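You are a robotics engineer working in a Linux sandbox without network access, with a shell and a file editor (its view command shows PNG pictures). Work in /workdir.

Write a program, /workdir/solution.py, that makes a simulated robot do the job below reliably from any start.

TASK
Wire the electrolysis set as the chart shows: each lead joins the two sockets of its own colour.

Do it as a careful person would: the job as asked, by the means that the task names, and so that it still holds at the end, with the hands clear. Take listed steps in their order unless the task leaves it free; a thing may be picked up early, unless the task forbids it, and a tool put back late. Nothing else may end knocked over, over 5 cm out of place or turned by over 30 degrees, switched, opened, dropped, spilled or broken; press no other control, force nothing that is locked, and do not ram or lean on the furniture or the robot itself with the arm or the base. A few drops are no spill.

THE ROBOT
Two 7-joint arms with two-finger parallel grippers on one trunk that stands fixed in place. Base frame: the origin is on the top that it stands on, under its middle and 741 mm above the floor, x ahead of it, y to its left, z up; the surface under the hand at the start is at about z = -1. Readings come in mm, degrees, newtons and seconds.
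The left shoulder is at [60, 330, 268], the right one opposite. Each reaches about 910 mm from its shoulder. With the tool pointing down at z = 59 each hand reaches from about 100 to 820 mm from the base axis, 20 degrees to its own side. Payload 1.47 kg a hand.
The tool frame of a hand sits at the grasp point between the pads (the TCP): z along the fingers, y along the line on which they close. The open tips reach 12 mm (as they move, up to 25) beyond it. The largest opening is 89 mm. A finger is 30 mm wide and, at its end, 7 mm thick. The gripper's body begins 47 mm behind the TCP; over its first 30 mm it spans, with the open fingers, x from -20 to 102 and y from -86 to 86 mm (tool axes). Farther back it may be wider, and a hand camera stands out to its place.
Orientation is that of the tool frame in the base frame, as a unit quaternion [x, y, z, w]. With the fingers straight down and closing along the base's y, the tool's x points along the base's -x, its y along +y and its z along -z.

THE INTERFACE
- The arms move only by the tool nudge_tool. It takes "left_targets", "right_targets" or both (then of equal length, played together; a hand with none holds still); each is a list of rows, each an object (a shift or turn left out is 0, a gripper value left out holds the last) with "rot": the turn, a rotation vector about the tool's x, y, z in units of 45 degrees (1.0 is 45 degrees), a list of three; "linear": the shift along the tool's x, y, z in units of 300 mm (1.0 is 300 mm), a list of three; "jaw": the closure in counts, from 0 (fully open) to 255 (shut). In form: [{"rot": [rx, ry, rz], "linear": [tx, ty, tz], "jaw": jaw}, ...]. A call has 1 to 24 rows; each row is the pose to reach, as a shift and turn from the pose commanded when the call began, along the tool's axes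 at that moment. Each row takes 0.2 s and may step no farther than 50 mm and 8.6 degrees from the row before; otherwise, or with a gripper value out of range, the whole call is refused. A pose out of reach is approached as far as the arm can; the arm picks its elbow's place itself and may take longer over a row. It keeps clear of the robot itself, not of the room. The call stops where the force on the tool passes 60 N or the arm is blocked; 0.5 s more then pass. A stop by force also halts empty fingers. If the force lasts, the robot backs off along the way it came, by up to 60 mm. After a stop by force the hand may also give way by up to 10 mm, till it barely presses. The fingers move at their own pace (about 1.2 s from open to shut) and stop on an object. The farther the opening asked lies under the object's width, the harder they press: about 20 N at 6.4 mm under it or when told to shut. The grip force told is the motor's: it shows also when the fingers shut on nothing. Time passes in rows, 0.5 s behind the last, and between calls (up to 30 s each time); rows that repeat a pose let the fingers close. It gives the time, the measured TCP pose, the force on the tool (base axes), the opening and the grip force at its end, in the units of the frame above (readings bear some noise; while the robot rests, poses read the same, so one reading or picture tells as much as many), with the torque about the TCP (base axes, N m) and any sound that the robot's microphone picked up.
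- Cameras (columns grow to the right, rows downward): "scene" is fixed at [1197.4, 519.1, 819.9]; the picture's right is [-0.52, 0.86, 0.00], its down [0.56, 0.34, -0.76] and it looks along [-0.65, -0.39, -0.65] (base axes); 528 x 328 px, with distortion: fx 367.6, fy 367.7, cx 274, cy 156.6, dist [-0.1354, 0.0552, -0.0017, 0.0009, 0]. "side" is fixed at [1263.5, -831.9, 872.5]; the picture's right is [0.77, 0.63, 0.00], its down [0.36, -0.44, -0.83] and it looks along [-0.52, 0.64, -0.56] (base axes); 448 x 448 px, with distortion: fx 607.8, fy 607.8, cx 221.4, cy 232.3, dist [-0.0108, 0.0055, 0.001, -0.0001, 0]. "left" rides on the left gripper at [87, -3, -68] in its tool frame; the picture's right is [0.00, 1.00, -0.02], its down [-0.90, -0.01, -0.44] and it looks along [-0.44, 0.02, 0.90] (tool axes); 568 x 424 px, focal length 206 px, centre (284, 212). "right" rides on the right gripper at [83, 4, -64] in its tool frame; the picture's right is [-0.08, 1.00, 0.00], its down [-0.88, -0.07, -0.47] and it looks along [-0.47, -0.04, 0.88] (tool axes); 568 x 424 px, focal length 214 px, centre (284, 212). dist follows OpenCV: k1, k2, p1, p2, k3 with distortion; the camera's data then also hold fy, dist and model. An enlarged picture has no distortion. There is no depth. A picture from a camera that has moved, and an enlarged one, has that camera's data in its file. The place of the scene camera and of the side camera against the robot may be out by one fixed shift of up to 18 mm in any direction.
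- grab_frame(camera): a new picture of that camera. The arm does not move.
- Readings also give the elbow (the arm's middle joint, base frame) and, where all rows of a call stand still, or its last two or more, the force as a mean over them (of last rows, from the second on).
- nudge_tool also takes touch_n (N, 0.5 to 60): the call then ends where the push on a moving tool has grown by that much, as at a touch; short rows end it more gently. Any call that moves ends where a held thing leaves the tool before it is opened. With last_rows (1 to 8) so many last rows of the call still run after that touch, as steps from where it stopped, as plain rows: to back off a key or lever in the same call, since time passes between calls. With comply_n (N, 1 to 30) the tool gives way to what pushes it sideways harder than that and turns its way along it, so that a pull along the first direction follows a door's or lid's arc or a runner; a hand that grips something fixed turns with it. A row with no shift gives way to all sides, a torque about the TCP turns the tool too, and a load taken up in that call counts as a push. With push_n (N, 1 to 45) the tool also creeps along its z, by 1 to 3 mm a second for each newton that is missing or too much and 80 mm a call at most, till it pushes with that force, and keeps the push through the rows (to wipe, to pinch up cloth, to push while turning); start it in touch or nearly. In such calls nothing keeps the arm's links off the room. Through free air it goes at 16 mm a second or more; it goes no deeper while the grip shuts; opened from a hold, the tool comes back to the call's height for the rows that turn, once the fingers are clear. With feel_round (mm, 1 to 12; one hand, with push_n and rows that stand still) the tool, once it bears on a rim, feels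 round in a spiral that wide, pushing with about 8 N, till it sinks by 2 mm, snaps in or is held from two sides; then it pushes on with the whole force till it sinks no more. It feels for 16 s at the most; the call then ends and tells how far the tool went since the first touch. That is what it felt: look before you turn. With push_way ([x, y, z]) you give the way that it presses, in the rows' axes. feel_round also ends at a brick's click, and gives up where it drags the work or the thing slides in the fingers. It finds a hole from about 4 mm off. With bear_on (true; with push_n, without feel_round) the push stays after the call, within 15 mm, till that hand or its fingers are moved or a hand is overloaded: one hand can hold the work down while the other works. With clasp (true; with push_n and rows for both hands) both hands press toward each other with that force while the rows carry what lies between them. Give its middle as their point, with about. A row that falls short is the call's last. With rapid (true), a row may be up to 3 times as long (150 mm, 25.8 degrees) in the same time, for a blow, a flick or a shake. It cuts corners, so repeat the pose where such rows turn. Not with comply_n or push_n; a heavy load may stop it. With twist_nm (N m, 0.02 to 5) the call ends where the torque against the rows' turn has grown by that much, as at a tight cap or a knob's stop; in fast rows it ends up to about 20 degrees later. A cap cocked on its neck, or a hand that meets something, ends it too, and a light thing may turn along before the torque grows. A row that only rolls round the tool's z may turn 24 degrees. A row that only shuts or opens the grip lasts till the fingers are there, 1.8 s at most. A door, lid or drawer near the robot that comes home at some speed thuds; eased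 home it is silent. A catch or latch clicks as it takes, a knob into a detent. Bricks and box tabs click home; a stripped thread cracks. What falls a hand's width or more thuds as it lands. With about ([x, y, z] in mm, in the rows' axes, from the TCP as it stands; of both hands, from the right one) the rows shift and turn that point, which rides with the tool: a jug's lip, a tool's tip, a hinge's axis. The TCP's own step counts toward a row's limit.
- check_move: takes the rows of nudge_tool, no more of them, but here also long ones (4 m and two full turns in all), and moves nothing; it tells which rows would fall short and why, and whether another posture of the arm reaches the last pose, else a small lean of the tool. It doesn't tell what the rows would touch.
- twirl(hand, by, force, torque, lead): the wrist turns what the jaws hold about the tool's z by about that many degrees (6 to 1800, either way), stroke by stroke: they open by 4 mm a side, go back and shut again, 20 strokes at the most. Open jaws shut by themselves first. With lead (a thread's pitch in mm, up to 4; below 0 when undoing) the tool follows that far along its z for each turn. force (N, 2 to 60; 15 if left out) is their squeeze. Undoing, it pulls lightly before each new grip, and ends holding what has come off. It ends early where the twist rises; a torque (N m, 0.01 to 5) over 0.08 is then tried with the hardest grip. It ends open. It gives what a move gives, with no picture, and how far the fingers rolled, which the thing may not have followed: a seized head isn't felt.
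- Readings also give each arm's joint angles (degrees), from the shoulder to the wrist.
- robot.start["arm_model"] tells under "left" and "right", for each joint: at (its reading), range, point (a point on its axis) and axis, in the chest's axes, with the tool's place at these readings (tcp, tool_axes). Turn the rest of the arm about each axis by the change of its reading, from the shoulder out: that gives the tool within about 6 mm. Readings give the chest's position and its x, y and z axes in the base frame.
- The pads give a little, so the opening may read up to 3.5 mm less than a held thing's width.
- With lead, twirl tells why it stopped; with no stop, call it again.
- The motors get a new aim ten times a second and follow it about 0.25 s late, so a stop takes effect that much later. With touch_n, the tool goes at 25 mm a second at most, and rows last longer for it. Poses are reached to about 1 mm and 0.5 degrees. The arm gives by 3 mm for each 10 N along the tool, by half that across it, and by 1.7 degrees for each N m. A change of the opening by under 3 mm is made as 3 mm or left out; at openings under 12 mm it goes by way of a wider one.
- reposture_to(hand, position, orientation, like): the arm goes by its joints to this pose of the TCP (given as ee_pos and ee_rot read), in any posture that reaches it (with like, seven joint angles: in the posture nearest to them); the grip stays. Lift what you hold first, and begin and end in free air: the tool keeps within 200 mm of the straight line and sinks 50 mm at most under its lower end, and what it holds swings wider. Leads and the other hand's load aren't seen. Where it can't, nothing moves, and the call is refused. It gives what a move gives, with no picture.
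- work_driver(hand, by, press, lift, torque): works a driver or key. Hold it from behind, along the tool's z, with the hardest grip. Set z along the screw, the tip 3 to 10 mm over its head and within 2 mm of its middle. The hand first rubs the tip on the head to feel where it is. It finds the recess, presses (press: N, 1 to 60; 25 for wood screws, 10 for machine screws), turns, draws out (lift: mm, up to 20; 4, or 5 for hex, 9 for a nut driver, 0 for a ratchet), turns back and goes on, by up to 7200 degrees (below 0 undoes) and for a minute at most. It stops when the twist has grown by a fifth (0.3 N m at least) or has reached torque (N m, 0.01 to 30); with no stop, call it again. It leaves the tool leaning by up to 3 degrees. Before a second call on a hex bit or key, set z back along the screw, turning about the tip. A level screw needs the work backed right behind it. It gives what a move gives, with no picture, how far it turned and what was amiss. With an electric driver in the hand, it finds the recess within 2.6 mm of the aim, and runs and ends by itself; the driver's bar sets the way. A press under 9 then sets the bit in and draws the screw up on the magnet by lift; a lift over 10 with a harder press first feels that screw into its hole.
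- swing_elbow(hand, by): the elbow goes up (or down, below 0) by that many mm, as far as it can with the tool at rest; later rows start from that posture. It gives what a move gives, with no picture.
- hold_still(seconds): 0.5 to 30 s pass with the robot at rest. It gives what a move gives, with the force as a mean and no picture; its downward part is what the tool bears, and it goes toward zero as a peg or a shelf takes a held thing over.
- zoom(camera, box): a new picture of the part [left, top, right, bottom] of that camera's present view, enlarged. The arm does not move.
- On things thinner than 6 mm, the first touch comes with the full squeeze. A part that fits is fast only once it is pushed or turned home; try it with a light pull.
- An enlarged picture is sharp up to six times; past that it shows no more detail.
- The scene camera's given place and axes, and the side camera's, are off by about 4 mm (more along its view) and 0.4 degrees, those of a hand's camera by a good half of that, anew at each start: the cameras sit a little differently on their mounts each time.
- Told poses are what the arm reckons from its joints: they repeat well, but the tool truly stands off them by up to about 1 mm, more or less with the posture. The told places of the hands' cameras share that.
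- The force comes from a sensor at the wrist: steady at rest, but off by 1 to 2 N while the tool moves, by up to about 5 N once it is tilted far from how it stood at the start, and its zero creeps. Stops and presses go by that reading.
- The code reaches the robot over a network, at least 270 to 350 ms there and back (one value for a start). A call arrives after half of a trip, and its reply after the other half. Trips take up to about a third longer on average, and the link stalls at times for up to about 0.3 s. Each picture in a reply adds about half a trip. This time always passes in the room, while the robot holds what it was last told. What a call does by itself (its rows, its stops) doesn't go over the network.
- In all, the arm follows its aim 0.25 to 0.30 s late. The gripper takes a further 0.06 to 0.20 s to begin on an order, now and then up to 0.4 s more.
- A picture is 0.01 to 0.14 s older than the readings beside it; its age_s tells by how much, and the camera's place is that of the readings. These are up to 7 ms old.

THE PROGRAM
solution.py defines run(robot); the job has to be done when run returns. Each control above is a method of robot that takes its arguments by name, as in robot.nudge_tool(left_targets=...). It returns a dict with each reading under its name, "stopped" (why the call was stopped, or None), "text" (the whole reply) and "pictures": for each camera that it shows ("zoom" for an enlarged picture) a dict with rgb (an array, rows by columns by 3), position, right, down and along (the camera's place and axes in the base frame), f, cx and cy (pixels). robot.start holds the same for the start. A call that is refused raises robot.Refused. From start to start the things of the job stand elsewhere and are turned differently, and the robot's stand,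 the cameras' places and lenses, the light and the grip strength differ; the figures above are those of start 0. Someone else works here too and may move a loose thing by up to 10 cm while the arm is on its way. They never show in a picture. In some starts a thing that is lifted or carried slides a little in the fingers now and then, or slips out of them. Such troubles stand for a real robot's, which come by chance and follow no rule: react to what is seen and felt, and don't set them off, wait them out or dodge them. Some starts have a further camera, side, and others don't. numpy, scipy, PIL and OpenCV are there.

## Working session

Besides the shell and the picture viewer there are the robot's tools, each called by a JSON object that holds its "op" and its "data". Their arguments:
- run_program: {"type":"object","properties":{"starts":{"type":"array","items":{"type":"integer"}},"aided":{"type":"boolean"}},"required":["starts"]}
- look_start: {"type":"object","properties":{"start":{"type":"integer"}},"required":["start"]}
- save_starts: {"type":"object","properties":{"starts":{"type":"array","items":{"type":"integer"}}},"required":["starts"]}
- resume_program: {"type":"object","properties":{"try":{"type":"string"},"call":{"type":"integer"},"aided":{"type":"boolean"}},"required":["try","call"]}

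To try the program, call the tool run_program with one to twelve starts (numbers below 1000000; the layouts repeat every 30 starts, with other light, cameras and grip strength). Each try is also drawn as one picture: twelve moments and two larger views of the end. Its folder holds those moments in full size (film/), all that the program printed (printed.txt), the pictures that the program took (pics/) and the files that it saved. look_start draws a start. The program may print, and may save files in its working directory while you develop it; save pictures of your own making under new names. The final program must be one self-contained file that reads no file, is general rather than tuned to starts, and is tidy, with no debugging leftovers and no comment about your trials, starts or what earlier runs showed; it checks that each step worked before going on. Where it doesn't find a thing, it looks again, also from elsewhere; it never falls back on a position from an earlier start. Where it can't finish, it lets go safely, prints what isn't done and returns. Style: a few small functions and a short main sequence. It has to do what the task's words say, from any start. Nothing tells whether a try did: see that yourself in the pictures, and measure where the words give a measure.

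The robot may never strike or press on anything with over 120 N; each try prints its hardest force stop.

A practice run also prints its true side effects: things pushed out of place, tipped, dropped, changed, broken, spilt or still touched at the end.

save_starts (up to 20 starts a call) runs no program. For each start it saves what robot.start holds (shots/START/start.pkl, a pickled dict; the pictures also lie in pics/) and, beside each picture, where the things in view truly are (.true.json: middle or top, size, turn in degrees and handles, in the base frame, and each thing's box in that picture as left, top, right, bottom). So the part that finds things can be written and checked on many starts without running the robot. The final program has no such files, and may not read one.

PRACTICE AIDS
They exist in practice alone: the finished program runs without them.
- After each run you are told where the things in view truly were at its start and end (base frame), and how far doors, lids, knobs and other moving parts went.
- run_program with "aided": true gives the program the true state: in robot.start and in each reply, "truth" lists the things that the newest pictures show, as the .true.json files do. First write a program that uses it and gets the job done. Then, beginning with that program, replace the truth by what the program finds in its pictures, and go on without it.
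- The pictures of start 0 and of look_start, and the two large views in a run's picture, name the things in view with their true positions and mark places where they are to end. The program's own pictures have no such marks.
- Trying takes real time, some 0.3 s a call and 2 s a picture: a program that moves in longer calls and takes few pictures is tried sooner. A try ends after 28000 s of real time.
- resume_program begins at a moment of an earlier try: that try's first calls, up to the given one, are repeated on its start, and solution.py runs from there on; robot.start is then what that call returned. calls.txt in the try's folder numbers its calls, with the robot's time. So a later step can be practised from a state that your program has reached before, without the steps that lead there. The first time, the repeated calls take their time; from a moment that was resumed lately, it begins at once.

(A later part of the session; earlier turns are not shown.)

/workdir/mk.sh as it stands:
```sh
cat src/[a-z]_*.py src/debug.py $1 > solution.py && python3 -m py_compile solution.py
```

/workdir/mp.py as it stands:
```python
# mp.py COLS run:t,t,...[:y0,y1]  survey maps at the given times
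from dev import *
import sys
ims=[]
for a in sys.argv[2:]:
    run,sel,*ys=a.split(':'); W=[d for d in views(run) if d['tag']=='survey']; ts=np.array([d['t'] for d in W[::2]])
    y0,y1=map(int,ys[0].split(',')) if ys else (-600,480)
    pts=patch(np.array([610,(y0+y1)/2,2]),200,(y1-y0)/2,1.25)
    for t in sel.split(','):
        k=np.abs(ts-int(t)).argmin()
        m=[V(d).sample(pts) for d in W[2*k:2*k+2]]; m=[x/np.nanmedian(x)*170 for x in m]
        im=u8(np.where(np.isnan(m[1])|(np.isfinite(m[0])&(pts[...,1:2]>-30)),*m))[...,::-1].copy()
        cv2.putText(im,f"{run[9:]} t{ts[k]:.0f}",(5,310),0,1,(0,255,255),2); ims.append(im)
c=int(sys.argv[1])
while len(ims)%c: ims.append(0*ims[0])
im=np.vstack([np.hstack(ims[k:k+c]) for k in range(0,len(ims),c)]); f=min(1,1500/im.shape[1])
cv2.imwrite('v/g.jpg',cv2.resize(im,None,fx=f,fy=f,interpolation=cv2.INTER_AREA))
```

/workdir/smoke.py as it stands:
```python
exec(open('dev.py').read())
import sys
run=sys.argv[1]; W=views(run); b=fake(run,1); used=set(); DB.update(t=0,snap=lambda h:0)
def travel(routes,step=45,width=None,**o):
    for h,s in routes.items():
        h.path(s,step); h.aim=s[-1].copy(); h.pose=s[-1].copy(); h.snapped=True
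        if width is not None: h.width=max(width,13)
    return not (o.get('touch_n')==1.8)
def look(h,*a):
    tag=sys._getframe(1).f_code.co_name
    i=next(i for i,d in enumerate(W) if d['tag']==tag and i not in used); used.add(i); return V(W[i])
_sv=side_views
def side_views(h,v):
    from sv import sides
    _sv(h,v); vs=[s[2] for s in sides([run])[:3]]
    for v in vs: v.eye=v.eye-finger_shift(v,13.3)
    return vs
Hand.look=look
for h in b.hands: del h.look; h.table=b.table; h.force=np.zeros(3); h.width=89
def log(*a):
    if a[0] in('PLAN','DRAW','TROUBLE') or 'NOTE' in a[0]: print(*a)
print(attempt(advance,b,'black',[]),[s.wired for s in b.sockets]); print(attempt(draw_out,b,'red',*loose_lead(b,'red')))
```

{"op": "resume_program", "data": {"try": "034_start67", "call": 340}}

```text
start 67: the program ran to its end; ended at 894 s after 100 calls; force stops 0; side effects: none; picture: runs/036_start67/film.png
truly, at the start (base frame, mm): red lead middle [645.0, 254.0, -2.0]; red plug middle [611.0, 144.0, 1.0], turned 154.0 degrees; red plug middle [601.0, 176.0, 1.0], turned -9.0 degrees; yellow lead middle [623.0, -344.0, 0.0]; yellow plug middle [680.0, -450.0, 1.0], turned -168.0 degrees; yellow plug middle [606.0, -458.0, 1.0], turned -174.0 degrees; blue lead middle [561.0, -337.0, -2.0]; blue plug middle [532.0, -431.0, 1.0], turned 131.0 degrees; blue plug middle [469.0, -410.0, 1.0], turned -44.0 degrees; black lead middle [557.0, 218.0, -3.0]; black plug middle [572.0, 141.0, 1.0], turned -22.0 degrees; black plug middle [555.0, 100.0, 1.0], turned -123.0 degrees; foot switch middle [384.0, -279.0, 36.0], turned 89.0 degrees; battery block middle [385.0, -173.0, 36.0], turned 89.0 degrees; hand electrode middle [388.0, 154.0, 41.0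], turned 89.0 degrees; electrolysis unit middle [386.0, -10.0, 46.0], turned 89.0 degrees
truly, at the end (base frame, mm): red lead middle [523.0, 137.0, 15.0]; red plug middle [445.0, 13.0, 37.0], turned 92.0 degrees; red plug middle [445.0, 259.0, 37.0], turned -95.0 degrees; yellow lead middle [527.0, -159.0, 35.0]; yellow plug middle [434.0, -279.0, 37.0], turned 89.0 degrees; yellow plug middle [436.0, -35.0, 37.0], turned 90.0 degrees; blue lead middle [547.0, 108.0, 16.0]; blue plug middle [446.0, 60.0, 37.0], turned 91.0 degrees; blue plug middle [446.0, 153.0, 37.0], turned -94.0 degrees; black lead middle [535.0, -152.0, 15.0]; black plug middle [443.0, -176.0, 37.0], turned 98.0 degrees; black plug middle [445.0, -82.0, 37.0], turned -97.0 degrees; foot switch middle [382.0, -278.0, 36.0], turned 90.0 degrees; needle dock middle [385.0, 260.0, 65.0], turned 89.0 degrees; hand electrode middle [386.0, 154.0, 41.0], turned 89.0 degrees; battery block middle [381.0, -174.0, 36.0], turned 88.0 degrees
truly, parts that move: teal mailer right front ear turns from 90 (shut) to 0 (open) degrees: -0 at the start, -0 to -0 on the way, -0 at the end; teal mailer front wall turns from 90 (shut) to 0 (open) degrees: -0 at the start, -0 to -0 on the way, -0 at the end
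All four leads are plugged in.
```

```bash
cd /workdir; python3 sm.py -a 036_start67; python3 mp.py 4 036_start67:$(grep -E "PLAN|DRAW" runs/036_start67/log.txt | awk '{printf "%s,",$1}')894:-420,120
```

```text
== 036_start67 3 steps
723 DRAW yel r (638,-30) gap0 w3
765 yel r0 (662,-91) relay [unwind -160] gap0 w13
805 yel r0 (570,-280) gap0 w13 held(-22,20,0) P(33mm,18N,S) e(-0.6,1.0)
```

View /workdir/v/g.jpg

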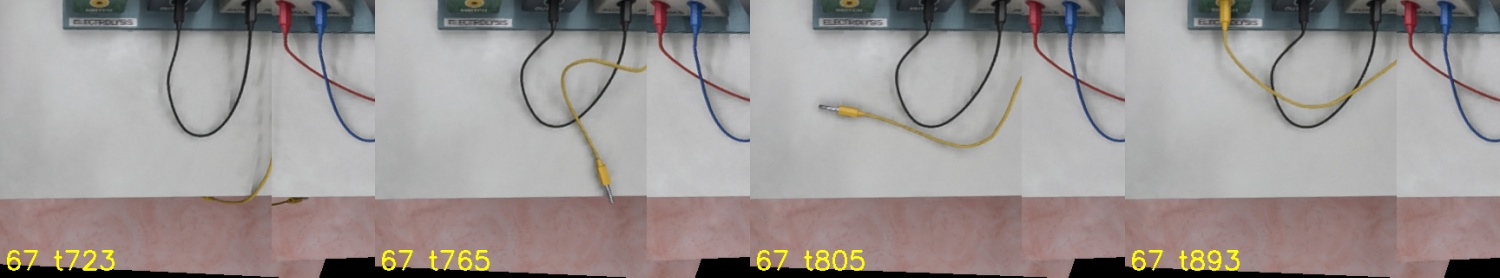

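```bash
cd /workdir && rm -rf src_v9 && cp -r src src_v9 && sh mk.sh && python3 smoke.py 032_start64 && tail -3 solution.py | cut -c1-100
```

```text
PLAN black right 2 [625.   95.   -0.4] True
True [False, False, True, False, False, False, False, False]
DRAW red left [562.5  228.75  -0.4 ] -83.64128545040438 259.35646900175857 [567.5  418.75  -7.4 ] False
True
    with open('joints.txt', 'a') as f: builtins.print(self.side, reply['time_s'], *self.pose.round(1
Hand.read = read
DB['snap'] = lambda hand: hand.robot.zoom(camera='scene', box=[120, 60, 400, 270])
```

{"op": "run_program", "data": {"starts": [97,114,90,91,94,96,98,99,100,101,104,108]}}

```text
start 97: the program ran to its end; ended at 845 s after 403 calls; force stops 0; side effects: none; picture: runs/037_start97/film.png
truly, at the start (base frame, mm): red lead middle [645.0, 254.0, -2.0]; red plug middle [611.0, 144.0, 1.0], turned 153.0 degrees; red plug middle [601.0, 176.0, 1.0], turned -9.0 degrees; yellow lead middle [627.0, -341.0, -1.0]; yellow plug middle [680.0, -447.0, 1.0], turned -172.0 degrees; yellow plug middle [608.0, -458.0, 1.0], turned -162.0 degrees; blue lead middle [561.0, -337.0, -2.0]; blue plug middle [530.0, -430.0, 1.0], turned 130.0 degrees; blue plug middle [469.0, -410.0, 1.0], turned -44.0 degrees; black lead middle [557.0, 225.0, -3.0]; black plug middle [558.0, 172.0, 1.0], turned 150.0 degrees; black plug middle [555.0, 97.0, 1.0], turned 5.0 degrees; battery block middle [385.0, -173.0, 36.0], turned 89.0 degrees; foot switch middle [384.0, -279.0, 36.0], turned 89.0 degrees; hand electrode middle [388.0, 154.0, 41.0], turned 89.0 degrees; electrolysis unit middle [386.0, -9.0, 46.0], turned 89.0 degrees
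truly, at the end (base frame, mm): red lead middle [524.0, 138.0, 15.0]; red plug middle [445.0, 14.0, 37.0], turned 93.0 degrees; red plug middle [448.0, 260.0, 37.0], turned -93.0 degrees; yellow lead middle [524.0, -161.0, 16.0]; yellow plug middle [436.0, -280.0, 37.0], turned 91.0 degrees; yellow plug middle [438.0, -33.0, 37.0], turned -91.0 degrees; blue lead middle [528.0, 127.0, 54.0]; blue plug middle [447.0, 61.0, 37.0], turned 95.0 degrees; blue plug middle [447.0, 154.0, 37.0], turned -91.0 degrees; black lead middle [526.0, -88.0, 40.0]; black plug middle [446.0, -173.0, 37.0], turned 88.0 degrees; black plug middle [446.0, -81.0, 37.0], turned -97.0 degrees; foot switch middle [383.0, -279.0, 36.0], turned 89.0 degrees; needle dock middle [388.0, 260.0, 65.0], turned 89.0 degrees; hand electrode middle [387.0, 154.0, 41.0], turned 90.0 degrees; battery block middle [383.0, -173.0, 36.0], turned 89.0 degrees
truly, parts that move: teal mailer front wall turns from 90 (shut) to 0 (open) degrees: -0 at the start, -0 to -0 on the way, -0 at the end; teal mailer left front ear turns from 90 (shut) to 0 (open) degrees: -0 at the start, -0 to -0 on the way, -0 at the end
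Setback: the blue plug sat badly in the fingers
All four leads are plugged in.

start 114: the program ran to its end; ended at 793 s after 391 calls; force stops 0; side effects: none; picture: runs/037_start114/film.png
truly, at the start (base frame, mm): red lead middle [612.0, 216.0, 1.0]; red plug middle [575.0, 115.0, 4.0], turned 147.0 degrees; red plug middle [559.0, 133.0, 4.0], turned -19.0 degrees; yellow lead middle [704.0, -259.0, 0.0]; yellow plug middle [722.0, -365.0, 4.0], turned -175.0 degrees; yellow plug middle [670.0, -374.0, 4.0], turned 163.0 degrees; blue lead middle [521.0, -290.0, 1.0]; blue plug middle [571.0, -378.0, 4.0], turned -159.0 degrees; blue plug middle [518.0, -405.0, 4.0], turned 14.0 degrees; black lead middle [567.0, 314.0, 0.0]; black plug middle [565.0, 210.0, 4.0], turned -146.0 degrees; black plug middle [526.0, 218.0, 4.0], turned -55.0 degrees; hand electrode middle [396.0, 174.0, 44.0], turned 92.0 degrees; needle dock middle [393.0, 277.0, 67.0], turned 92.0 degrees; electrolysis unit middle [401.0, 16.0, 49.0], turned 92.0 degrees; battery block middle [406.0, -142.0, 38.0], turned 92.0 degrees
truly, at the end (base frame, mm): red lead middle [532.0, 163.0, 18.0]; red plug middle [455.0, 41.0, 39.0], turned 94.0 degrees; red plug middle [449.0, 278.0, 39.0], turned -92.0 degrees; yellow lead middle [544.0, -124.0, 23.0]; yellow plug middle [458.0, -244.0, 39.0], turned 97.0 degrees; yellow plug middle [449.0, -6.0, 40.0], turned -89.0 degrees; blue lead middle [511.0, 157.0, 27.0]; blue plug middle [455.0, 87.0, 39.0], turned 141.0 degrees; blue plug middle [453.0, 177.0, 40.0], turned -84.0 degrees; black lead middle [561.0, -94.0, 16.0]; black plug middle [464.0, -141.0, 39.0], turned 100.0 degrees; black plug middle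 [461.0, -53.0, 39.0], turned -152.0 degrees; foot switch middle [407.0, -245.0, 38.0], turned 91.0 degrees; hand electrode middle [394.0, 174.0, 44.0], turned 92.0 degrees; needle dock middle [390.0, 277.0, 67.0], turned 92.0 degrees; battery block middle [403.0, -142.0, 38.0], turned 91.0 degrees
truly, parts that move: teal mailer left inner wall turns from 90 (shut) to 0 (open) degrees: 0 at the start, 0 to 0 on the way, 0 at the end
All four leads are plugged in.

start 90: the program ran to its end; ended at 967 s after 463 calls; force stops 0; side effects: none; picture: runs/037_start90/film.png
truly, at the start (base frame, mm): red lead middle [619.0, 371.0, 4.0]; red plug middle [682.0, 286.0, 6.0], turned -153.0 degrees; red plug middle [645.0, 269.0, 6.0], turned 22.0 degrees; yellow lead middle [618.0, -232.0, 2.0]; yellow plug middle [657.0, -344.0, 6.0], turned -44.0 degrees; yellow plug middle [571.0, -344.0, 6.0], turned -142.0 degrees; blue lead middle [486.0, -237.0, 3.0]; blue plug middle [536.0, -316.0, 6.0], turned -174.0 degrees; blue plug middle [443.0, -362.0, 6.0], turned -15.0 degrees; black lead middle [579.0, 361.0, 2.0]; black plug middle [594.0, 258.0, 6.0], turned -52.0 degrees; black plug middle [554.0, 260.0, 6.0], turned -54.0 degrees; battery block middle [390.0, -88.0, 40.0], turned 84.0 degrees; hand electrode middle [423.0, 239.0, 46.0], turned 84.0 degrees; electrolysis unit middle [407.0, 76.0, 51.0], turned 84.0 degrees; needle dock middle [434.0, 346.0, 68.0], turned 84.0 degrees
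truly, at the end (base frame, mm): red lead middle [552.0, 212.0, 20.0]; red plug middle [459.0, 96.0, 41.0], turned 91.0 degrees; red plug middle [490.0, 341.0, 41.0], turned -99.0 degrees; yellow lead middle [525.0, -83.0, 27.0]; yellow plug middle [428.0, -198.0, 41.0], turned 91.0 degrees; yellow plug middle [448.0, 50.0, 42.0], turned -95.0 degrees; blue lead middle [564.0, 169.0, 21.0]; blue plug middle [477.0, 236.0, 41.0], turned -95.0 degrees; blue plug middle [464.0, 142.0, 41.0], turned -74.0 degrees; black lead middle [545.0, -26.0, 20.0]; black plug middle [449.0, -94.0, 41.0], turned 103.0 degrees; black plug middle [454.0, 4.0, 41.0], turned -137.0 degrees; hand electrode middle [418.0, 241.0, 46.0], turned 85.0 degrees; needle dock middle [431.0, 347.0, 68.0], turned 84.0 degrees; foot switch middle [376.0, -193.0, 40.0], turned 84.0 degrees; electrolysis unit middle [399.0, 78.0, 51.0], turned 85.0 degrees
truly, parts that move: teal mailer right front ear turns from 90 (shut) to 0 (open) degrees: -0 at the start, -0 to -0 on the way, -0 at the end; teal mailer front wall turns from 90 (shut) to 0 (open) degrees: 0 at the start, 0 to 0 on the way, 0 at the end
Setback: a lead caught on something or slipped out of the fingers
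Setback: there was no room for the fingers round a plug
All four leads are plugged in.

start 91: the program ran to its end; ended at 902 s after 440 calls; force stops 0; side effects: epil red lead a on the floor; epil red lead b on the floor; picture: runs/037_start91/film.png
truly, at the start (base frame, mm): red lead middle [627.0, 286.0, 4.0]; red plug middle [698.0, 193.0, 5.0], turned 23.0 degrees; red plug middle [605.0, 176.0, 5.0], turned 6.0 degrees; yellow lead middle [709.0, -252.0, 0.0]; yellow plug middle [673.0, -366.0, 5.0], turned -30.0 degrees; yellow plug middle [656.0, -340.0, 5.0], turned -12.0 degrees; blue lead middle [563.0, -284.0, 2.0]; blue plug middle [609.0, -382.0, 5.0], turned -159.0 degrees; blue plug middle [560.0, -388.0, 5.0], turned -12.0 degrees; black lead middle [603.0, 345.0, 1.0]; black plug middle [610.0, 241.0, 5.0], turned -21.0 degrees; black plug middle [571.0, 246.0, 5.0], turned -53.0 degrees; wiring chart middle [222.0, 148.0, 124.0], turned 83.0 degrees; hand electrode middle [442.0, 177.0, 45.0], turned 90.0 degrees; needle dock middle [442.0, 286.0, 68.0], turned 90.0 degrees; battery block middle [441.0, -156.0, 40.0], turned 90.0 degrees
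truly, at the end (base frame, mm): red lead middle [828.0, 265.0, -738.0]; red plug middle [904.0, 109.0, -735.0], turned 16.0 degrees; red plug middle [676.0, 352.0, -735.0], turned -119.0 degrees; yellow lead middle [575.0, -143.0, 27.0]; yellow plug middle [490.0, -266.0, 41.0], turned -91.0 degrees; yellow plug middle [487.0, -15.0, 41.0], turned -92.0 degrees; blue lead middle [527.0, 143.0, 31.0]; blue plug middle [497.0, 178.0, 41.0], turned 90.0 degrees; blue plug middle [496.0, 77.0, 41.0], turned -91.0 degrees; black lead middle [579.0, -84.0, 25.0]; black plug middle [496.0, -62.0, 40.0], turned 88.0 degrees; black plug middle [498.0, -159.0, 41.0], turned 94.0 degrees; foot switch middle [438.0, -266.0, 40.0], turned 90.0 degrees; hand electrode middle [438.0, 178.0, 45.0], turned 90.0 degrees; needle dock middle [441.0, 285.0, 68.0], turned 90.0 degrees; battery block middle [436.0, -158.0, 40.0], turned 89.0 degrees
Setback: the red lead was not found
Setback: the red lead was not found
Setback: the red lead was not found
Setback: the red lead was not found
Setback: the red lead was not found
Setback: the red lead was not found
Setback: the red lead was not found
Setback: the red lead was not found
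Setback: the red lead was not found
Setback: the red lead was not found
Setback: the yellow plug sat badly in the fingers
Setback: the red lead was not found
Setback: the red lead was not found
Setback: the red lead was not found
Setback: the red lead was not found
Setback: the red lead was not found
Setback: the red lead was not found
Setback: the red lead was not found
Setback: the red lead was not found
Setback: the red lead was not found
Setback: the red lead was not found
Not plugged home at both ends: red

start 94: the program ran to its end; ended at 844 s after 404 calls; force stops 0; side effects: none; picture: runs/037_start94/film.png
truly, at the start (base frame, mm): red lead middle [606.0, 281.0, -3.0]; red plug middle [668.0, 180.0, 0.0], turned -165.0 degrees; red plug middle [572.0, 178.0, 0.0], turned 6.0 degrees; yellow lead middle [756.0, -310.0, -6.0]; yellow plug middle [739.0, -420.0, 0.0], turned 144.0 degrees; yellow plug middle [680.0, -401.0, -1.0], turned 152.0 degrees; blue lead middle [604.0, -326.0, -3.0]; blue plug middle [633.0, -427.0, 0.0], turned -174.0 degrees; blue plug middle [593.0, -430.0, 0.0], turned 3.0 degrees; black lead middle [669.0, 190.0, -2.0]; black plug middle [666.0, 86.0, 0.0], turned -19.0 degrees; black plug middle [626.0, 95.0, 0.0], turned -13.0 degrees; wiring chart middle [220.0, 48.0, 119.0], turned 94.0 degrees; hand electrode middle [433.0, 139.0, 38.0], turned 92.0 degrees; needle dock middle [430.0, 244.0, 61.0], turned 92.0 degrees; electrolysis unit middle [437.0, -23.0, 43.0], turned 92.0 degrees
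truly, at the end (base frame, mm): red lead middle [564.0, 124.0, 13.0]; red plug middle [489.0, -3.0, 34.0], turned 95.0 degrees; red plug middle [486.0, 245.0, 34.0], turned -92.0 degrees; yellow lead middle [575.0, -165.0, 13.0]; yellow plug middle [494.0, -289.0, 34.0], turned 92.0 degrees; yellow plug middle [482.0, -48.0, 34.0], turned -87.0 degrees; blue lead middle [544.0, 115.0, 24.0]; blue plug middle [488.0, 42.0, 34.0], turned 96.0 degrees; blue plug middle [486.0, 141.0, 35.0], turned -86.0 degrees; black lead middle [594.0, -139.0, 14.0]; black plug middle [497.0, -185.0, 34.0], turned -121.0 degrees; black plug middle [492.0, -93.0, 34.0], turned -99.0 degrees; foot switch middle [445.0, -290.0, 33.0], turned 91.0 degrees; needle dock middle [429.0, 245.0, 61.0], turned 91.0 degrees; battery block middle [438.0, -186.0, 33.0], turned 91.0 degrees; hand electrode middle [428.0, 140.0, 38.0], turned 92.0 degrees
All four leads are plugged in.

start 96: the program ran to its end; ended at 916 s after 454 calls; force stops 0; side effects: none; picture: runs/037_start96/film.png
truly, at the start (base frame, mm): red lead middle [612.0, 140.0, 0.0]; red plug middle [657.0, 44.0, 3.0], turned -161.0 degrees; red plug middle [618.0, 32.0, 3.0], turned 16.0 degrees; yellow lead middle [612.0, -388.0, 0.0]; yellow plug middle [630.0, -475.0, 3.0], turned 169.0 degrees; yellow plug middle [608.0, -519.0, 3.0], turned -1.0 degrees; blue lead middle [515.0, -354.0, 1.0]; blue plug middle [529.0, -463.0, 3.0], turned -178.0 degrees; blue plug middle [507.0, -452.0, 3.0], turned 7.0 degrees; black lead middle [601.0, 221.0, 0.0]; black plug middle [627.0, 120.0, 3.0], turned -1.0 degrees; black plug middle [565.0, 116.0, 3.0], turned -12.0 degrees; hand electrode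 middle [428.0, 54.0, 44.0], turned 82.0 degrees; needle dock middle [444.0, 161.0, 67.0], turned 82.0 degrees; wiring chart middle [183.0, -51.0, 125.0], turned 91.0 degrees; electrolysis unit middle [404.0, -111.0, 49.0], turned 82.0 degrees
truly, at the end (base frame, mm): red lead middle [554.0, 16.0, 18.0]; red plug middle [461.0, -97.0, 40.0], turned 85.0 degrees; red plug middle [499.0, 153.0, 40.0], turned -102.0 degrees; yellow lead middle [518.0, -279.0, 24.0]; yellow plug middle [416.0, -390.0, 40.0], turned 88.0 degrees; yellow plug middle [445.0, -142.0, 40.0], turned -100.0 degrees; blue lead middle [576.0, -20.0, 18.0]; blue plug middle [469.0, -51.0, 40.0], turned 82.0 degrees; blue plug middle [486.0, 47.0, 40.0], turned -101.0 degrees; black lead middle [540.0, -253.0, 16.0]; black plug middle [438.0, -285.0, 39.0], turned 92.0 degrees; black plug middle [447.0, -191.0, 39.0], turned -107.0 degrees; needle dock middle [439.0, 162.0, 67.0], turned 82.0 degrees; battery block middle [376.0, -276.0, 38.0], turned 81.0 degrees; foot switch middle [364.0, -383.0, 39.0], turned 82.0 degrees; hand electrode middle [427.0, 55.0, 44.0], turned 82.0 degrees
Setback: the black plug sat badly in the fingers
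Setback: the blue plug sat badly in the fingers
All four leads are plugged in.

start 98: the program ran to its end; ended at 1253 s after 619 calls; force stops 0; side effects: none; picture: runs/037_start98/film.png
truly, at the start (base frame, mm): red lead middle [715.0, 179.0, -6.0]; red plug middle [673.0, 83.0, -2.0], turned 152.0 degrees; red plug middle [640.0, 106.0, -2.0], turned -36.0 degrees; yellow lead middle [651.0, -306.0, -5.0]; yellow plug middle [672.0, -433.0, -2.0], turned -59.0 degrees; yellow plug middle [594.0, -399.0, -2.0], turned -26.0 degrees; blue lead middle [485.0, -334.0, -5.0]; blue plug middle [549.0, -420.0, -2.0], turned -155.0 degrees; blue plug middle [512.0, -438.0, -2.0], turned -147.0 degrees; black lead middle [665.0, 256.0, -5.0]; black plug middle [624.0, 167.0, -2.0], turned 158.0 degrees; black plug middle [596.0, 176.0, -2.0], turned -147.0 degrees; hand electrode middle [459.0, 145.0, 38.0], turned 83.0 degrees; wiring chart middle [218.0, 29.0, 116.0], turned 78.0 degrees; electrolysis unit middle [440.0, -11.0, 44.0], turned 83.0 degrees; needle dock middle [472.0, 246.0, 60.0], turned 83.0 degrees
truly, at the end (base frame, mm): red lead middle [592.0, 123.0, 12.0]; red plug middle [496.0, 15.0, 33.0], turned -100.0 degrees; red plug middle [522.0, 237.0, 33.0], turned -101.0 degrees; yellow lead middle [549.0, -161.0, 25.0]; yellow plug middle [438.0, -275.0, 33.0], turned -100.0 degrees; yellow plug middle [489.0, -30.0, 33.0], turned -90.0 degrees; blue lead middle [579.0, 121.0, 26.0]; blue plug middle [496.0, 60.0, 33.0], turned 92.0 degrees; blue plug middle [511.0, 137.0, 33.0], turned -98.0 degrees; black lead middle [562.0, -125.0, 23.0]; black plug middle [499.0, -75.0, 32.0], turned 78.0 degrees; black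 plug middle [464.0, -177.0, 33.0], turned -92.0 degrees; needle dock middle [465.0, 246.0, 59.0], turned 82.0 degrees; hand electrode middle [454.0, 145.0, 37.0], turned 82.0 degrees; foot switch middle [389.0, -268.0, 32.0], turned 82.0 degrees; battery block middle [404.0, -167.0, 32.0], turned 81.0 degrees
Setback: the blue plug could not be gripped
Setback: a lead caught on something or slipped out of the fingers
Setback: a lead caught on something or slipped out of the fingers
Setback: a lead caught on something or slipped out of the fingers
Setback: a lead caught on something or slipped out of the fingers
Setback: the yellow plug sat badly in the fingers
Setback: a lead caught on something or slipped out of the fingers
All four leads are plugged in.

start 99: the program ran to its end; ended at 978 s after 457 calls; force stops 0; side effects: none; picture: runs/037_start99/film.png
truly, at the start (base frame, mm): red lead middle [587.0, 200.0, 0.0]; red plug middle [640.0, 117.0, -1.0], turned -177.0 degrees; red plug middle [584.0, 100.0, -1.0], turned 22.0 degrees; yellow lead middle [548.0, -308.0, -3.0]; yellow plug middle [612.0, -417.0, -1.0], turned -155.0 degrees; yellow plug middle [550.0, -413.0, -1.0], turned -178.0 degrees; blue lead middle [486.0, -304.0, -4.0]; blue plug middle [522.0, -404.0, -1.0], turned -170.0 degrees; blue plug middle [481.0, -410.0, -1.0], turned 7.0 degrees; black lead middle [579.0, 323.0, -5.0]; black plug middle [577.0, 221.0, -1.0], turned 115.0 degrees; black plug middle [541.0, 224.0, -1.0], turned -144.0 degrees; foot switch middle [378.0, -272.0, 34.0], turned 85.0 degrees; battery block middle [388.0, -164.0, 33.0], turned 85.0 degrees; electrolysis unit middle [402.0, 3.0, 44.0], turned 85.0 degrees; hand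 electrode middle [417.0, 170.0, 39.0], turned 85.0 degrees
truly, at the end (base frame, mm): red lead middle [546.0, 141.0, 14.0]; red plug middle [484.0, 273.0, 35.0], turned -98.0 degrees; red plug middle [458.0, 23.0, 35.0], turned -97.0 degrees; yellow lead middle [520.0, -157.0, 13.0]; yellow plug middle [427.0, -276.0, 35.0], turned 91.0 degrees; yellow plug middle [447.0, -23.0, 35.0], turned 109.0 degrees; blue lead middle [567.0, 110.0, 13.0]; blue plug middle [462.0, 70.0, 35.0], turned 86.0 degrees; blue plug middle [473.0, 166.0, 35.0], turned -98.0 degrees; black lead middle [531.0, -86.0, 35.0]; black plug middle [446.0, -169.0, 35.0], turned 74.0 degrees; black plug middle [453.0, -70.0, 34.0], turned -109.0 degrees; needle dock middle [425.0, 279.0, 62.0], turned 85.0 degrees; hand electrode middle [414.0, 171.0, 39.0], turned 85.0 degrees; foot switch middle [376.0, -272.0, 34.0], turned 85.0 degrees; battery block middle [384.0, -164.0, 33.0], turned 84.0 degrees
truly, parts that move: teal mailer left front ear turns from 90 (shut) to 0 (open) degrees: -0 at the start, -0 to -0 on the way, -0 at the end
Setback: the black plug sat badly in the fingers
Setback: the blue plug sat badly in the fingers
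All four leads are plugged in.

start 100: the program ran to its end; ended at 810 s after 401 calls; force stops 0; side effects: none; picture: runs/037_start100/film.png
truly, at the start (base frame, mm): red lead middle [594.0, 241.0, 2.0]; red plug middle [640.0, 153.0, 5.0], turned 171.0 degrees; red plug middle [605.0, 133.0, 5.0], turned 21.0 degrees; yellow lead middle [694.0, -344.0, 0.0]; yellow plug middle [679.0, -454.0, 5.0], turned 152.0 degrees; yellow plug middle [626.0, -443.0, 5.0], turned 160.0 degrees; blue lead middle [556.0, -283.0, 2.0]; blue plug middle [567.0, -394.0, 5.0], turned 176.0 degrees; blue plug middle [508.0, -377.0, 5.0], turned -16.0 degrees; black lead middle [697.0, 154.0, 1.0]; black plug middle [676.0, 45.0, 5.0], turned -24.0 degrees; black plug middle [617.0, 85.0, 5.0], turned -131.0 degrees; needle dock middle [396.0, 237.0, 68.0], turned 90.0 degrees; hand electrode middle [397.0, 131.0, 45.0], turned 90.0 degrees; battery block middle [400.0, -196.0, 39.0], turned 90.0 degrees; electrolysis unit middle [399.0, -32.0, 50.0], turned 90.0 degrees
truly, at the end (base frame, mm): red lead middle [532.0, 113.0, 27.0]; red plug middle [450.0, -10.0, 41.0], turned 94.0 degrees; red plug middle [451.0, 236.0, 41.0], turned -93.0 degrees; yellow lead middle [531.0, -179.0, 19.0]; yellow plug middle [446.0, -302.0, 41.0], turned 92.0 degrees; yellow plug middle [442.0, -57.0, 41.0], turned -89.0 degrees; blue lead middle [551.0, 84.0, 20.0]; blue plug middle [449.0, 37.0, 41.0], turned 93.0 degrees; blue plug middle [452.0, 132.0, 41.0], turned -92.0 degrees; black lead middle [530.0, -106.0, 39.0]; black plug middle [457.0, -196.0, 41.0], turned -76.0 degrees; black plug middle [452.0, -104.0, 40.0], turned -124.0 degrees; foot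 switch middle [394.0, -303.0, 40.0], turned 91.0 degrees; needle dock middle [391.0, 237.0, 68.0], turned 90.0 degrees; battery block middle [394.0, -197.0, 39.0], turned 90.0 degrees; hand electrode middle [392.0, 131.0, 45.0], turned 91.0 degrees
All four leads are plugged in.

start 101: the program ran to its end; ended at 1607 s after 854 calls; force stops 0; side effects: none; picture: runs/037_start101/film.png
truly, at the start (base frame, mm): red lead middle [649.0, 307.0, -5.0]; red plug middle [670.0, 227.0, -3.0], turned -13.0 degrees; red plug middle [616.0, 183.0, -3.0], turned -13.0 degrees; yellow lead middle [737.0, -237.0, -8.0]; yellow plug middle [723.0, -361.0, -3.0], turned 153.0 degrees; yellow plug middle [675.0, -324.0, -3.0], turned 167.0 degrees; blue lead middle [628.0, -241.0, -3.0]; blue plug middle [584.0, -300.0, -3.0], turned 133.0 degrees; blue plug middle [649.0, -356.0, -3.0], turned -162.0 degrees; black lead middle [584.0, 351.0, -7.0]; black plug middle [600.0, 245.0, -3.0], turned -9.0 degrees; black plug middle [542.0, 253.0, -3.0], turned -40.0 degrees; battery block middle [461.0, -107.0, 31.0], turned 93.0 degrees; foot switch middle [466.0, -210.0, 32.0], turned 93.0 degrees; electrolysis unit middle [453.0, 51.0, 42.0], turned 93.0 degrees; wiring chart middle [242.0, 48.0, 116.0], turned 88.0 degrees
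truly, at the end (base frame, mm): red lead middle [585.0, 223.0, 14.0]; red plug middle [502.0, 106.0, 33.0], turned -85.0 degrees; red plug middle [494.0, 316.0, 33.0], turned -89.0 degrees; yellow lead middle [575.0, -64.0, 30.0]; yellow plug middle [513.0, -206.0, 33.0], turned 96.0 degrees; yellow plug middle [511.0, 59.0, 33.0], turned -70.0 degrees; blue lead middle [573.0, 189.0, 17.0]; blue plug middle [486.0, 149.0, 33.0], turned 136.0 degrees; blue plug middle [499.0, 213.0, 33.0], turned 93.0 degrees; black lead middle [602.0, 36.0, 10.0]; black plug middle [524.0, -63.0, 32.0], turned 137.0 degrees; black plug middle [537.0, 19.0, 32.0], turned -75.0 degrees; hand electrode middle [439.0, 210.0, 37.0], turned 93.0 degrees; foot switch middle [461.0, -209.0, 32.0], turned 94.0 degrees; needle dock middle [435.0, 313.0, 60.0], turned 93.0 degrees; electrolysis unit middle [454.0, 63.0, 42.0], turned 110.0 degrees
truly, parts that move: teal mailer front wall turns from 90 (shut) to 0 (open) degrees: -0 at the start, -0 to -0 on the way, -0 at the end
Setback: the yellow plug sat badly in the fingers
Setback: the yellow cable could not be gripped
Setback: the yellow plug sat badly in the fingers
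Setback: a lead caught on something or slipped out of the fingers
Setback: a lead caught on something or slipped out of the fingers
Setback: a lead caught on something or slipped out of the fingers
Setback: a lead caught on something or slipped out of the fingers
Setback: a lead caught on something or slipped out of the fingers
Setback: a black socket was not in its place
Setback: a lead caught on something or slipped out of the fingers
Setback: a lead caught on something or slipped out of the fingers
Setback: a lead caught on something or slipped out of the fingers
Setback: a lead caught on something or slipped out of the fingers
Setback: a lead caught on something or slipped out of the fingers
Setback: a lead caught on something or slipped out of the fingers
Setback: a lead caught on something or slipped out of the fingers
Setback: a lead caught on something or slipped out of the fingers
Setback: a lead caught on something or slipped out of the fingers
Setback: a lead caught on something or slipped out of the fingers
Setback: a lead caught on something or slipped out of the fingers
Setback: a lead caught on something or slipped out of the fingers
Setback: a lead caught on something or slipped out of the fingers
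Setback: a lead caught on something or slipped out of the fingers
Setback: the blue plug was not in its place
Setback: the blue cable could not be gripped
Setback: a lead caught on something or slipped out of the fingers
Not plugged home at both ends: black, red, blue

start 104: the program ran to its end; ended at 950 s after 451 calls; force stops 0; side effects: none; picture: runs/037_start104/film.png
truly, at the start (base frame, mm): red lead middle [671.0, 229.0, -5.0]; red plug middle [640.0, 119.0, -3.0], turned 156.0 degrees; red plug middle [597.0, 161.0, -3.0], turned -33.0 degrees; yellow lead middle [678.0, -298.0, -6.0]; yellow plug middle [632.0, -411.0, -2.0], turned -46.0 degrees; yellow plug middle [622.0, -379.0, -2.0], turned -33.0 degrees; blue lead middle [506.0, -268.0, -4.0]; blue plug middle [482.0, -380.0, -2.0], turned 110.0 degrees; blue plug middle [497.0, -350.0, -3.0], turned -167.0 degrees; black lead middle [611.0, 324.0, -6.0]; black plug middle [594.0, 206.0, -2.0], turned -31.0 degrees; black plug middle [541.0, 257.0, -2.0], turned 167.0 degrees; battery block middle [403.0, -126.0, 31.0], turned 92.0 degrees; foot switch middle [406.0, -233.0, 31.0], turned 92.0 degrees; hand electrode middle [391.0, 204.0, 36.0], turned 92.0 degrees; electrolysis unit middle [397.0, 39.0, 41.0], turned 92.0 degrees
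truly, at the end (base frame, mm): red lead middle [521.0, 194.0, 12.0]; red plug middle [444.0, 66.0, 32.0], turned 97.0 degrees; red plug middle [444.0, 314.0, 32.0], turned -91.0 degrees; yellow lead middle [532.0, -101.0, 18.0]; yellow plug middle [454.0, -232.0, 32.0], turned 93.0 degrees; yellow plug middle [439.0, 21.0, 32.0], turned -86.0 degrees; blue lead middle [543.0, 153.0, 13.0]; blue plug middle [442.0, 110.0, 32.0], turned 96.0 degrees; blue plug middle [444.0, 206.0, 32.0], turned 96.0 degrees; black lead middle [552.0, -68.0, 9.0]; black plug middle [457.0, -126.0, 32.0], turned 105.0 degrees; black plug middle [452.0, -24.0, 32.0], turned 98.0 degrees; foot switch middle [404.0, -234.0, 31.0], turned 92.0 degrees; hand electrode middle [387.0, 204.0, 36.0], turned 92.0 degrees; needle dock middle [387.0, 312.0, 58.0], turned 92.0 degrees; battery block middle [398.0, -127.0, 31.0], turned 91.0 degrees
Setback: the yellow plug sat badly in the fingers
All four leads are plugged in.

start 108: the program ran to its end; ended at 1182 s after 577 calls; force stops 0; side effects: none; picture: runs/037_start108/film.png
truly, at the start (base frame, mm): red lead middle [537.0, 172.0, -2.0]; red plug middle [580.0, 73.0, 2.0], turned -170.0 degrees; red plug middle [539.0, 66.0, 2.0], turned 8.0 degrees; yellow lead middle [757.0, -344.0, -14.0]; yellow plug middle [704.0, -443.0, 3.0], turned 140.0 degrees; yellow plug middle [679.0, -422.0, 2.0], turned 142.0 degrees; blue lead middle [616.0, -336.0, -1.0]; blue plug middle [605.0, -460.0, 2.0], turned 165.0 degrees; blue plug middle [519.0, -390.0, 2.0], turned -44.0 degrees; black lead middle [644.0, 238.0, -2.0]; black plug middle [608.0, 165.0, 2.0], turned 132.0 degrees; black plug middle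 [579.0, 141.0, 2.0], turned 174.0 degrees; hand electrode middle [375.0, 130.0, 43.0], turned 99.0 degrees; electrolysis unit middle [402.0, -30.0, 48.0], turned 99.0 degrees; needle dock middle [358.0, 233.0, 66.0], turned 99.0 degrees; battery block middle [428.0, -190.0, 37.0], turned 99.0 degrees
truly, at the end (base frame, mm): red lead middle [513.0, 137.0, 18.0]; red plug middle [453.0, -3.0, 38.0], turned 106.0 degrees; red plug middle [417.0, 242.0, 38.0], turned -83.0 degrees; yellow lead middle [563.0, -152.0, 17.0]; yellow plug middle [498.0, -286.0, 38.0], turned 100.0 degrees; yellow plug middle [456.0, -51.0, 38.0], turned -79.0 degrees; blue lead middle [534.0, 107.0, 13.0]; blue plug middle [442.0, 44.0, 38.0], turned 105.0 degrees; blue plug middle [433.0, 139.0, 38.0], turned -81.0 degrees; black lead middle [553.0, -87.0, 15.0]; black plug middle [486.0, -185.0, 38.0], turned 110.0 degrees; black plug middle [478.0, -96.0, 38.0], turned -91.0 degrees; foot switch middle [445.0, -294.0, 37.0], turned 99.0 degrees; battery block middle [422.0, -192.0, 37.0], turned 97.0 degrees; needle dock middle [357.0, 232.0, 66.0], turned 99.0 degrees; hand electrode middle [373.0, 129.0, 43.0], turned 99.0 degrees
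Setback: the black plug sat badly in the fingers
Setback: the yellow plug sat badly in the fingers
Setback: a lead caught on something or slipped out of the fingers
Setback: the yellow plug could not be gripped
Setback: the yellow plug sat badly in the fingers
All four leads are plugged in.
```

```bash
cd /workdir; python3 sm.py -a 037_start91 | head -8 | cut -c1-330; python3 sm.py -a 037_start101 | head -18 | cut -c1-330; grep -E "tail|plug (black|red)" runs/037_start91/log.txt | head; python3 mp.py 3 037_start91:50,160,230,260:-100,560
```

```text
== 037_start91 9 steps
59 bla l2 (572,246) relay [land 0 4] gap0 w14
103 bla r1 (609,-86) gap0 w13 [>> heard: thud, thud] held(-22,20,1) P(12mm,20N,S) e(1.7,-0.1)
207 bla r2 (610,-4) gap0 w13 held(-22,20,0) P(12mm,16N,S) e(1.5,0.6) [T: the red lead was not found] [T: the red lead was not found] [T: the red lead was not found] [T: the red lead was not found] [T: the red lead was not found] [T: the red
329 blu r5 (609,-382) relay gap0 w13
381 blu l6 (609,66) gap0 w13 held(-23,20,1) P(14mm,19N,S) e(-1.0,0.8)
482 blu l5 (565,75) gap0 w13 held(-24,19,-1) P(17mm,20N,S) e(-2.0,0.3)
566 yel r0 (676,-360) [land 0 4] gap0 w14 held(-22,23,4) [T: the yellow plug sat badly in the fingers]
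== 037_start101 35 steps
58 bla l2 (541,254) gap0 w14 held(-22,20,0) P(3mm,12N) e(0.7,0.3) P(10mm,18N,S) e(0.6,-0.3)
175 bla r1 (556,-36) gap0 w13 held(-21,20,1) P(0mm,14N) e(1.7,-0.4) P(8mm,16N,S) e(2.7,-0.6)
269 red l7 (615,185) gap0 w13 held(-22,19,3) P(15mm,15N,S) e(0.2,0.5)
368 red l4 (659,128) gap0 w14 held(-21,20,0) P(16mm,15N,S) e(-0.9,0.0)
450 blu r5 (584,-295) relay gap0 w13
492 blu l5 (598,74) gap0 w13 held(-21,19,3) P(15mm,16N,S) e(-0.5,0.4)
586 blu l6 (652,338) gap0 w14 held(-21,20,-3) P(14mm,17N,S) e(0.9,0.4)
668 yel r0 (728,-349) gap0 w14 held(-19,20,1) P(27mm,18N,S) e(1.1,1.3)
779 yel l3 (625,-21) [land 0 4] gap0 w14 [covered 3.85] held(-21,23,-3) [T: the yellow plug sat badly in the fingers]
850 DRAW yel r (650,39) gap0 w0 [T: the yellow cable could not be gripped]
873 yel l3 (622,50) [land 0 5] gap0 w14 held(-16,20,-8 s2.0) [T: the yellow plug sat badly in the fingers]
932 yel l3 (614,-51) gap0 w14 held(-20,21,0) P(29mm,15N,S) e(0.1,0.5) [plugged 1.0 0.4 0.4 1.0 0.0 0.1 1.0 1.0 plugged 1.0 0.4 0.9 1.0 0.0 0.1 1.0 1.0 plugged 1.0 0.2 0.2 1.0 0.0 0.1 1.0 1.0]
1027 DRAW bla l (606,49) gap0 w3 [>> left [605. 46. 56. 46. -0. 0.] touch] [T: a lead caught on something or slipped out of the fingers]
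1054 DRAW bla l (612,49) gap0 w2 [T: a lead caught on something or slipped out of the fingers]
1083 DRAW bla l (612,54) gap0 w3 [T: a lead caught on something or slipped out of the fingers]
1108 DRAW bla l (610,52) gap0 w2 [T: a lead caught on something or slipped out of the fingers]
1133 DRAW bla l (614,46) gap0 w2 [T: a lead caught on something or slipped out of the fingers]
   59 plug black 0.82 [572.5 246.2   5.2] 260.0 clutter 0.2
   59 plug black 0.75 [611.2 241.2   5.2] -100.0 clutter 0.15
  103 plug black 0.85 [608.8 -86.2   5.2] -150.0 clutter 0.0
  121 tail [584.  29.] 0.47
  207 plug black 0.79 [610.   -3.8   5.2] 110.0 clutter 0.0
  296 plug red 0.48 [367.5 333.8   5.2] 150.0 clutter 0.27
  321 plug red 0.49 [368.8 333.8   5.2] 150.0 clutter 0.26
  399 tail [610.  -6.] -0.2
  586 tail [595. -12.] 1.0
  662 tail [601. -15.] 1.0
```

View /workdir/v/g.jpg

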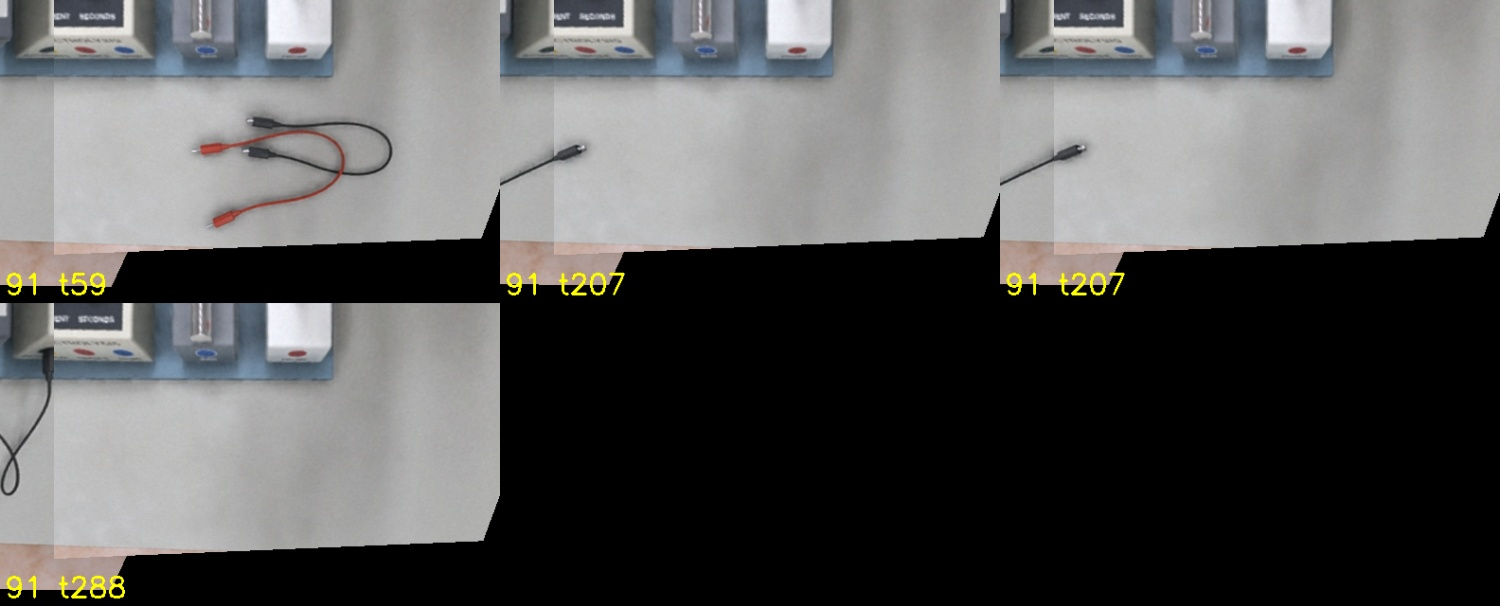

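```bash
cd /workdir && awk '$1>=100 && $1<=150' runs/037_start91/log.txt | grep -v " view " | cut -c1-140; python3 mp.py 3 037_start91:103:-300,360 037_start101:668,779,850,873,932,1027:-300,360; awk '$1>=932 && $1<=1027' runs/037_start101/log.txt | grep -v " view " | cut -c1-140; grep "socket" runs/037_start101/log.txt | grep -v view | head -13 | cut -c1-170
```

```text
  103 plug black 0.85 [608.8 -86.2   5.2] -150.0 clutter 0.0
  103 PLAN black right 1 [608.8 -86.2   5.2] True
  109 socket [ 488.1 -156.3   40.3] -0.17 11.15 0 0.85 -0.2
  113 fine 0.79 [607.8 -85.2   5.2] -148.0
  121 pinch right [616.6 -79.4  24.7  31.9   0.    0. ] gap 0 width 13.3
  121 tail [584.  29.] 0.47
  137   >> heard: thud, thud
  932 plug yellow 0.84 [613.8 -51.2  -2.8] 200.0 clutter 0.0
  932 PLAN yellow left 3 [613.8 -51.2  -2.8] True
  938 socket [515.   53.1  32.3] 15.71 11.26 0 0.39 -0.58
  943 fine 0.89 [612.2 -58.2  -2.8] -160.0
  952 pinch left [621.8 -54.9  16.5  20.3   0.2  -0.1] gap 0 width 13.7
  969 held 0.0 3.69 [-20.5   0.   20.8] 0
  984 backed 9.15 -0.32 [-0.9 -1.   0.4]
  986 hole [0.  0.1 0.9] 0.24
  988 push 0.0 -2.76 0.61 -0.38 [0. 0. 0.] [-0.9 -1.   0.4] 0.0 13.2 False
  989 push -0.44 -0.29 -0.63 0.22 [-0.4 -0.2 -0.1] [-0.8 -0.9  0.2] 0.1 13.2 False
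  990 push -0.44 1.84 -0.18 0.52 [-0.4 -0.2  0. ] [-0.6 -1.   0.2] 0.1 13.2 False
  992 push -0.08 4.39 0.13 0.22 [ 0.  -0.3 -1.8] [-0.7 -1.   0.2] 0.1 13.2 False
  994 push 0.07 6.53 0.36 0.42 [ 0.1 -0.1 -0.9] [-0.6 -0.9  0.3] 0.1 13.2 False
  995 push 1.48 9.09 -0.25 0.12 [ 1.9 -1.3 -3.1] [-0.7 -1.   0. ] 0.1 13.2 False
  997 push 2.79 10.54 -0.14 0.22 [ 2.9  0.  -1.8] [-0.5 -0.8  0. ] 0.1 13.2 False
  998 push 7.17 11.97 -0.26 0.22 [ 7.5 -0.2 -4.3] [-0.9 -1.1  0.3] 0.2 13.2 False
 1000 push 4.84 17.47 0.06 0.42 [ 5.2 -0.6 -3.3] [-3.6 -1.9  1.9] 0.2 13.2 False
 1001 push 8.95 18.72 -0.29 0.22 [ 9.3  0.  -2.7] [-3.5 -2.2  1.4] 0.2 13.2 False
 1002 push 12.01 19.35 -0.29 0.22 [12.   1.7 -2.5] [-3.9 -1.9  1.6] 0.3 13.2 False
 1004 push 14.28 22.26 -0.35 0.42 [14.5  1.2 -3.8] [-4.5 -2.5  2.2] 0.6 13.2 False
 1005 push 14.61 26.05 -0.27 0.32 [14.5  2.4 -3.7] [-6.1 -2.8  2.5] 0.6 13.2 False
 1007 push 14.26 29.14 0.07 0.52 [14.   2.9 -2.4] [-6.4 -3.5  2.7] 0.7 13.2 True
 1008 eased [ 0.1  0.  -0.3] 0.14 0.52 [-3.  -1.9  1.2]
 1020 NOTE plugged 1.0 0.4 0.4 1.0 0.0 0.1 1.0 1.0
 1022 NOTE plugged 1.0 0.4 0.9 1.0 0.0 0.1 1.0 1.0
 1025 NOTE plugged 1.0 0.2 0.2 1.0 0.0 0.1 1.0 1.0
 1027 plug black 0.6 [502.5 112.5  -2.8] -80.0 clutter 0.4
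 1027 plug black 0.55 [543.8  -2.5  -2.8] 30.0 clutter 0.33
 1027 DRAW black left [606.2  48.8  -2.8] 45.16 52.78 [681.2 131.2  -9.8] False
   48 sockets yel[ 511. -203.] bla[ 506. -102.] bla[502. -16.] yel[500.  31.] red[497.  78.] blu[495. 125.] blu[490. 212.] red[485. 316.]
   67 socket [502.5 -16.1  32.2] 2.81 11.25 0 0.82 -0.52
  182 socket [ 505.2 -102.2   33. ] 3.32 11.26 0 0.87 -1.89
  276 socket [484.4 315.1  32.1] 2.73 11.19 0 0.49 -0.77
  375 socket [495.6  76.2  32.3] 2.31 11.27 0 0.51 -0.22
  498 socket [490.4 124.2  32.3] 2.81 11.24 0 0.36 -0.89
  592 socket [489.  212.7  32.2] 2.69 11.24 0 0.32 -0.68
  674 socket [ 509.9 -204.6   32.8] 3.0 11.21 0 0.56 -2.05
  785 socket [494.7  32.2  32.2] 3.63 11.24 0 0.4 -0.63
  879 socket [515.6  53.8  32.3] 16.16 11.28 0 0.34 -0.41
  938 socket [515.   53.1  32.3] 15.71 11.26 0 0.39 -0.58
 1166 TROUBLE a black socket was not in its place
 1546 socket [472.9 145.5  32.3] 20.16 11.27 0 0.27 -0.59
```

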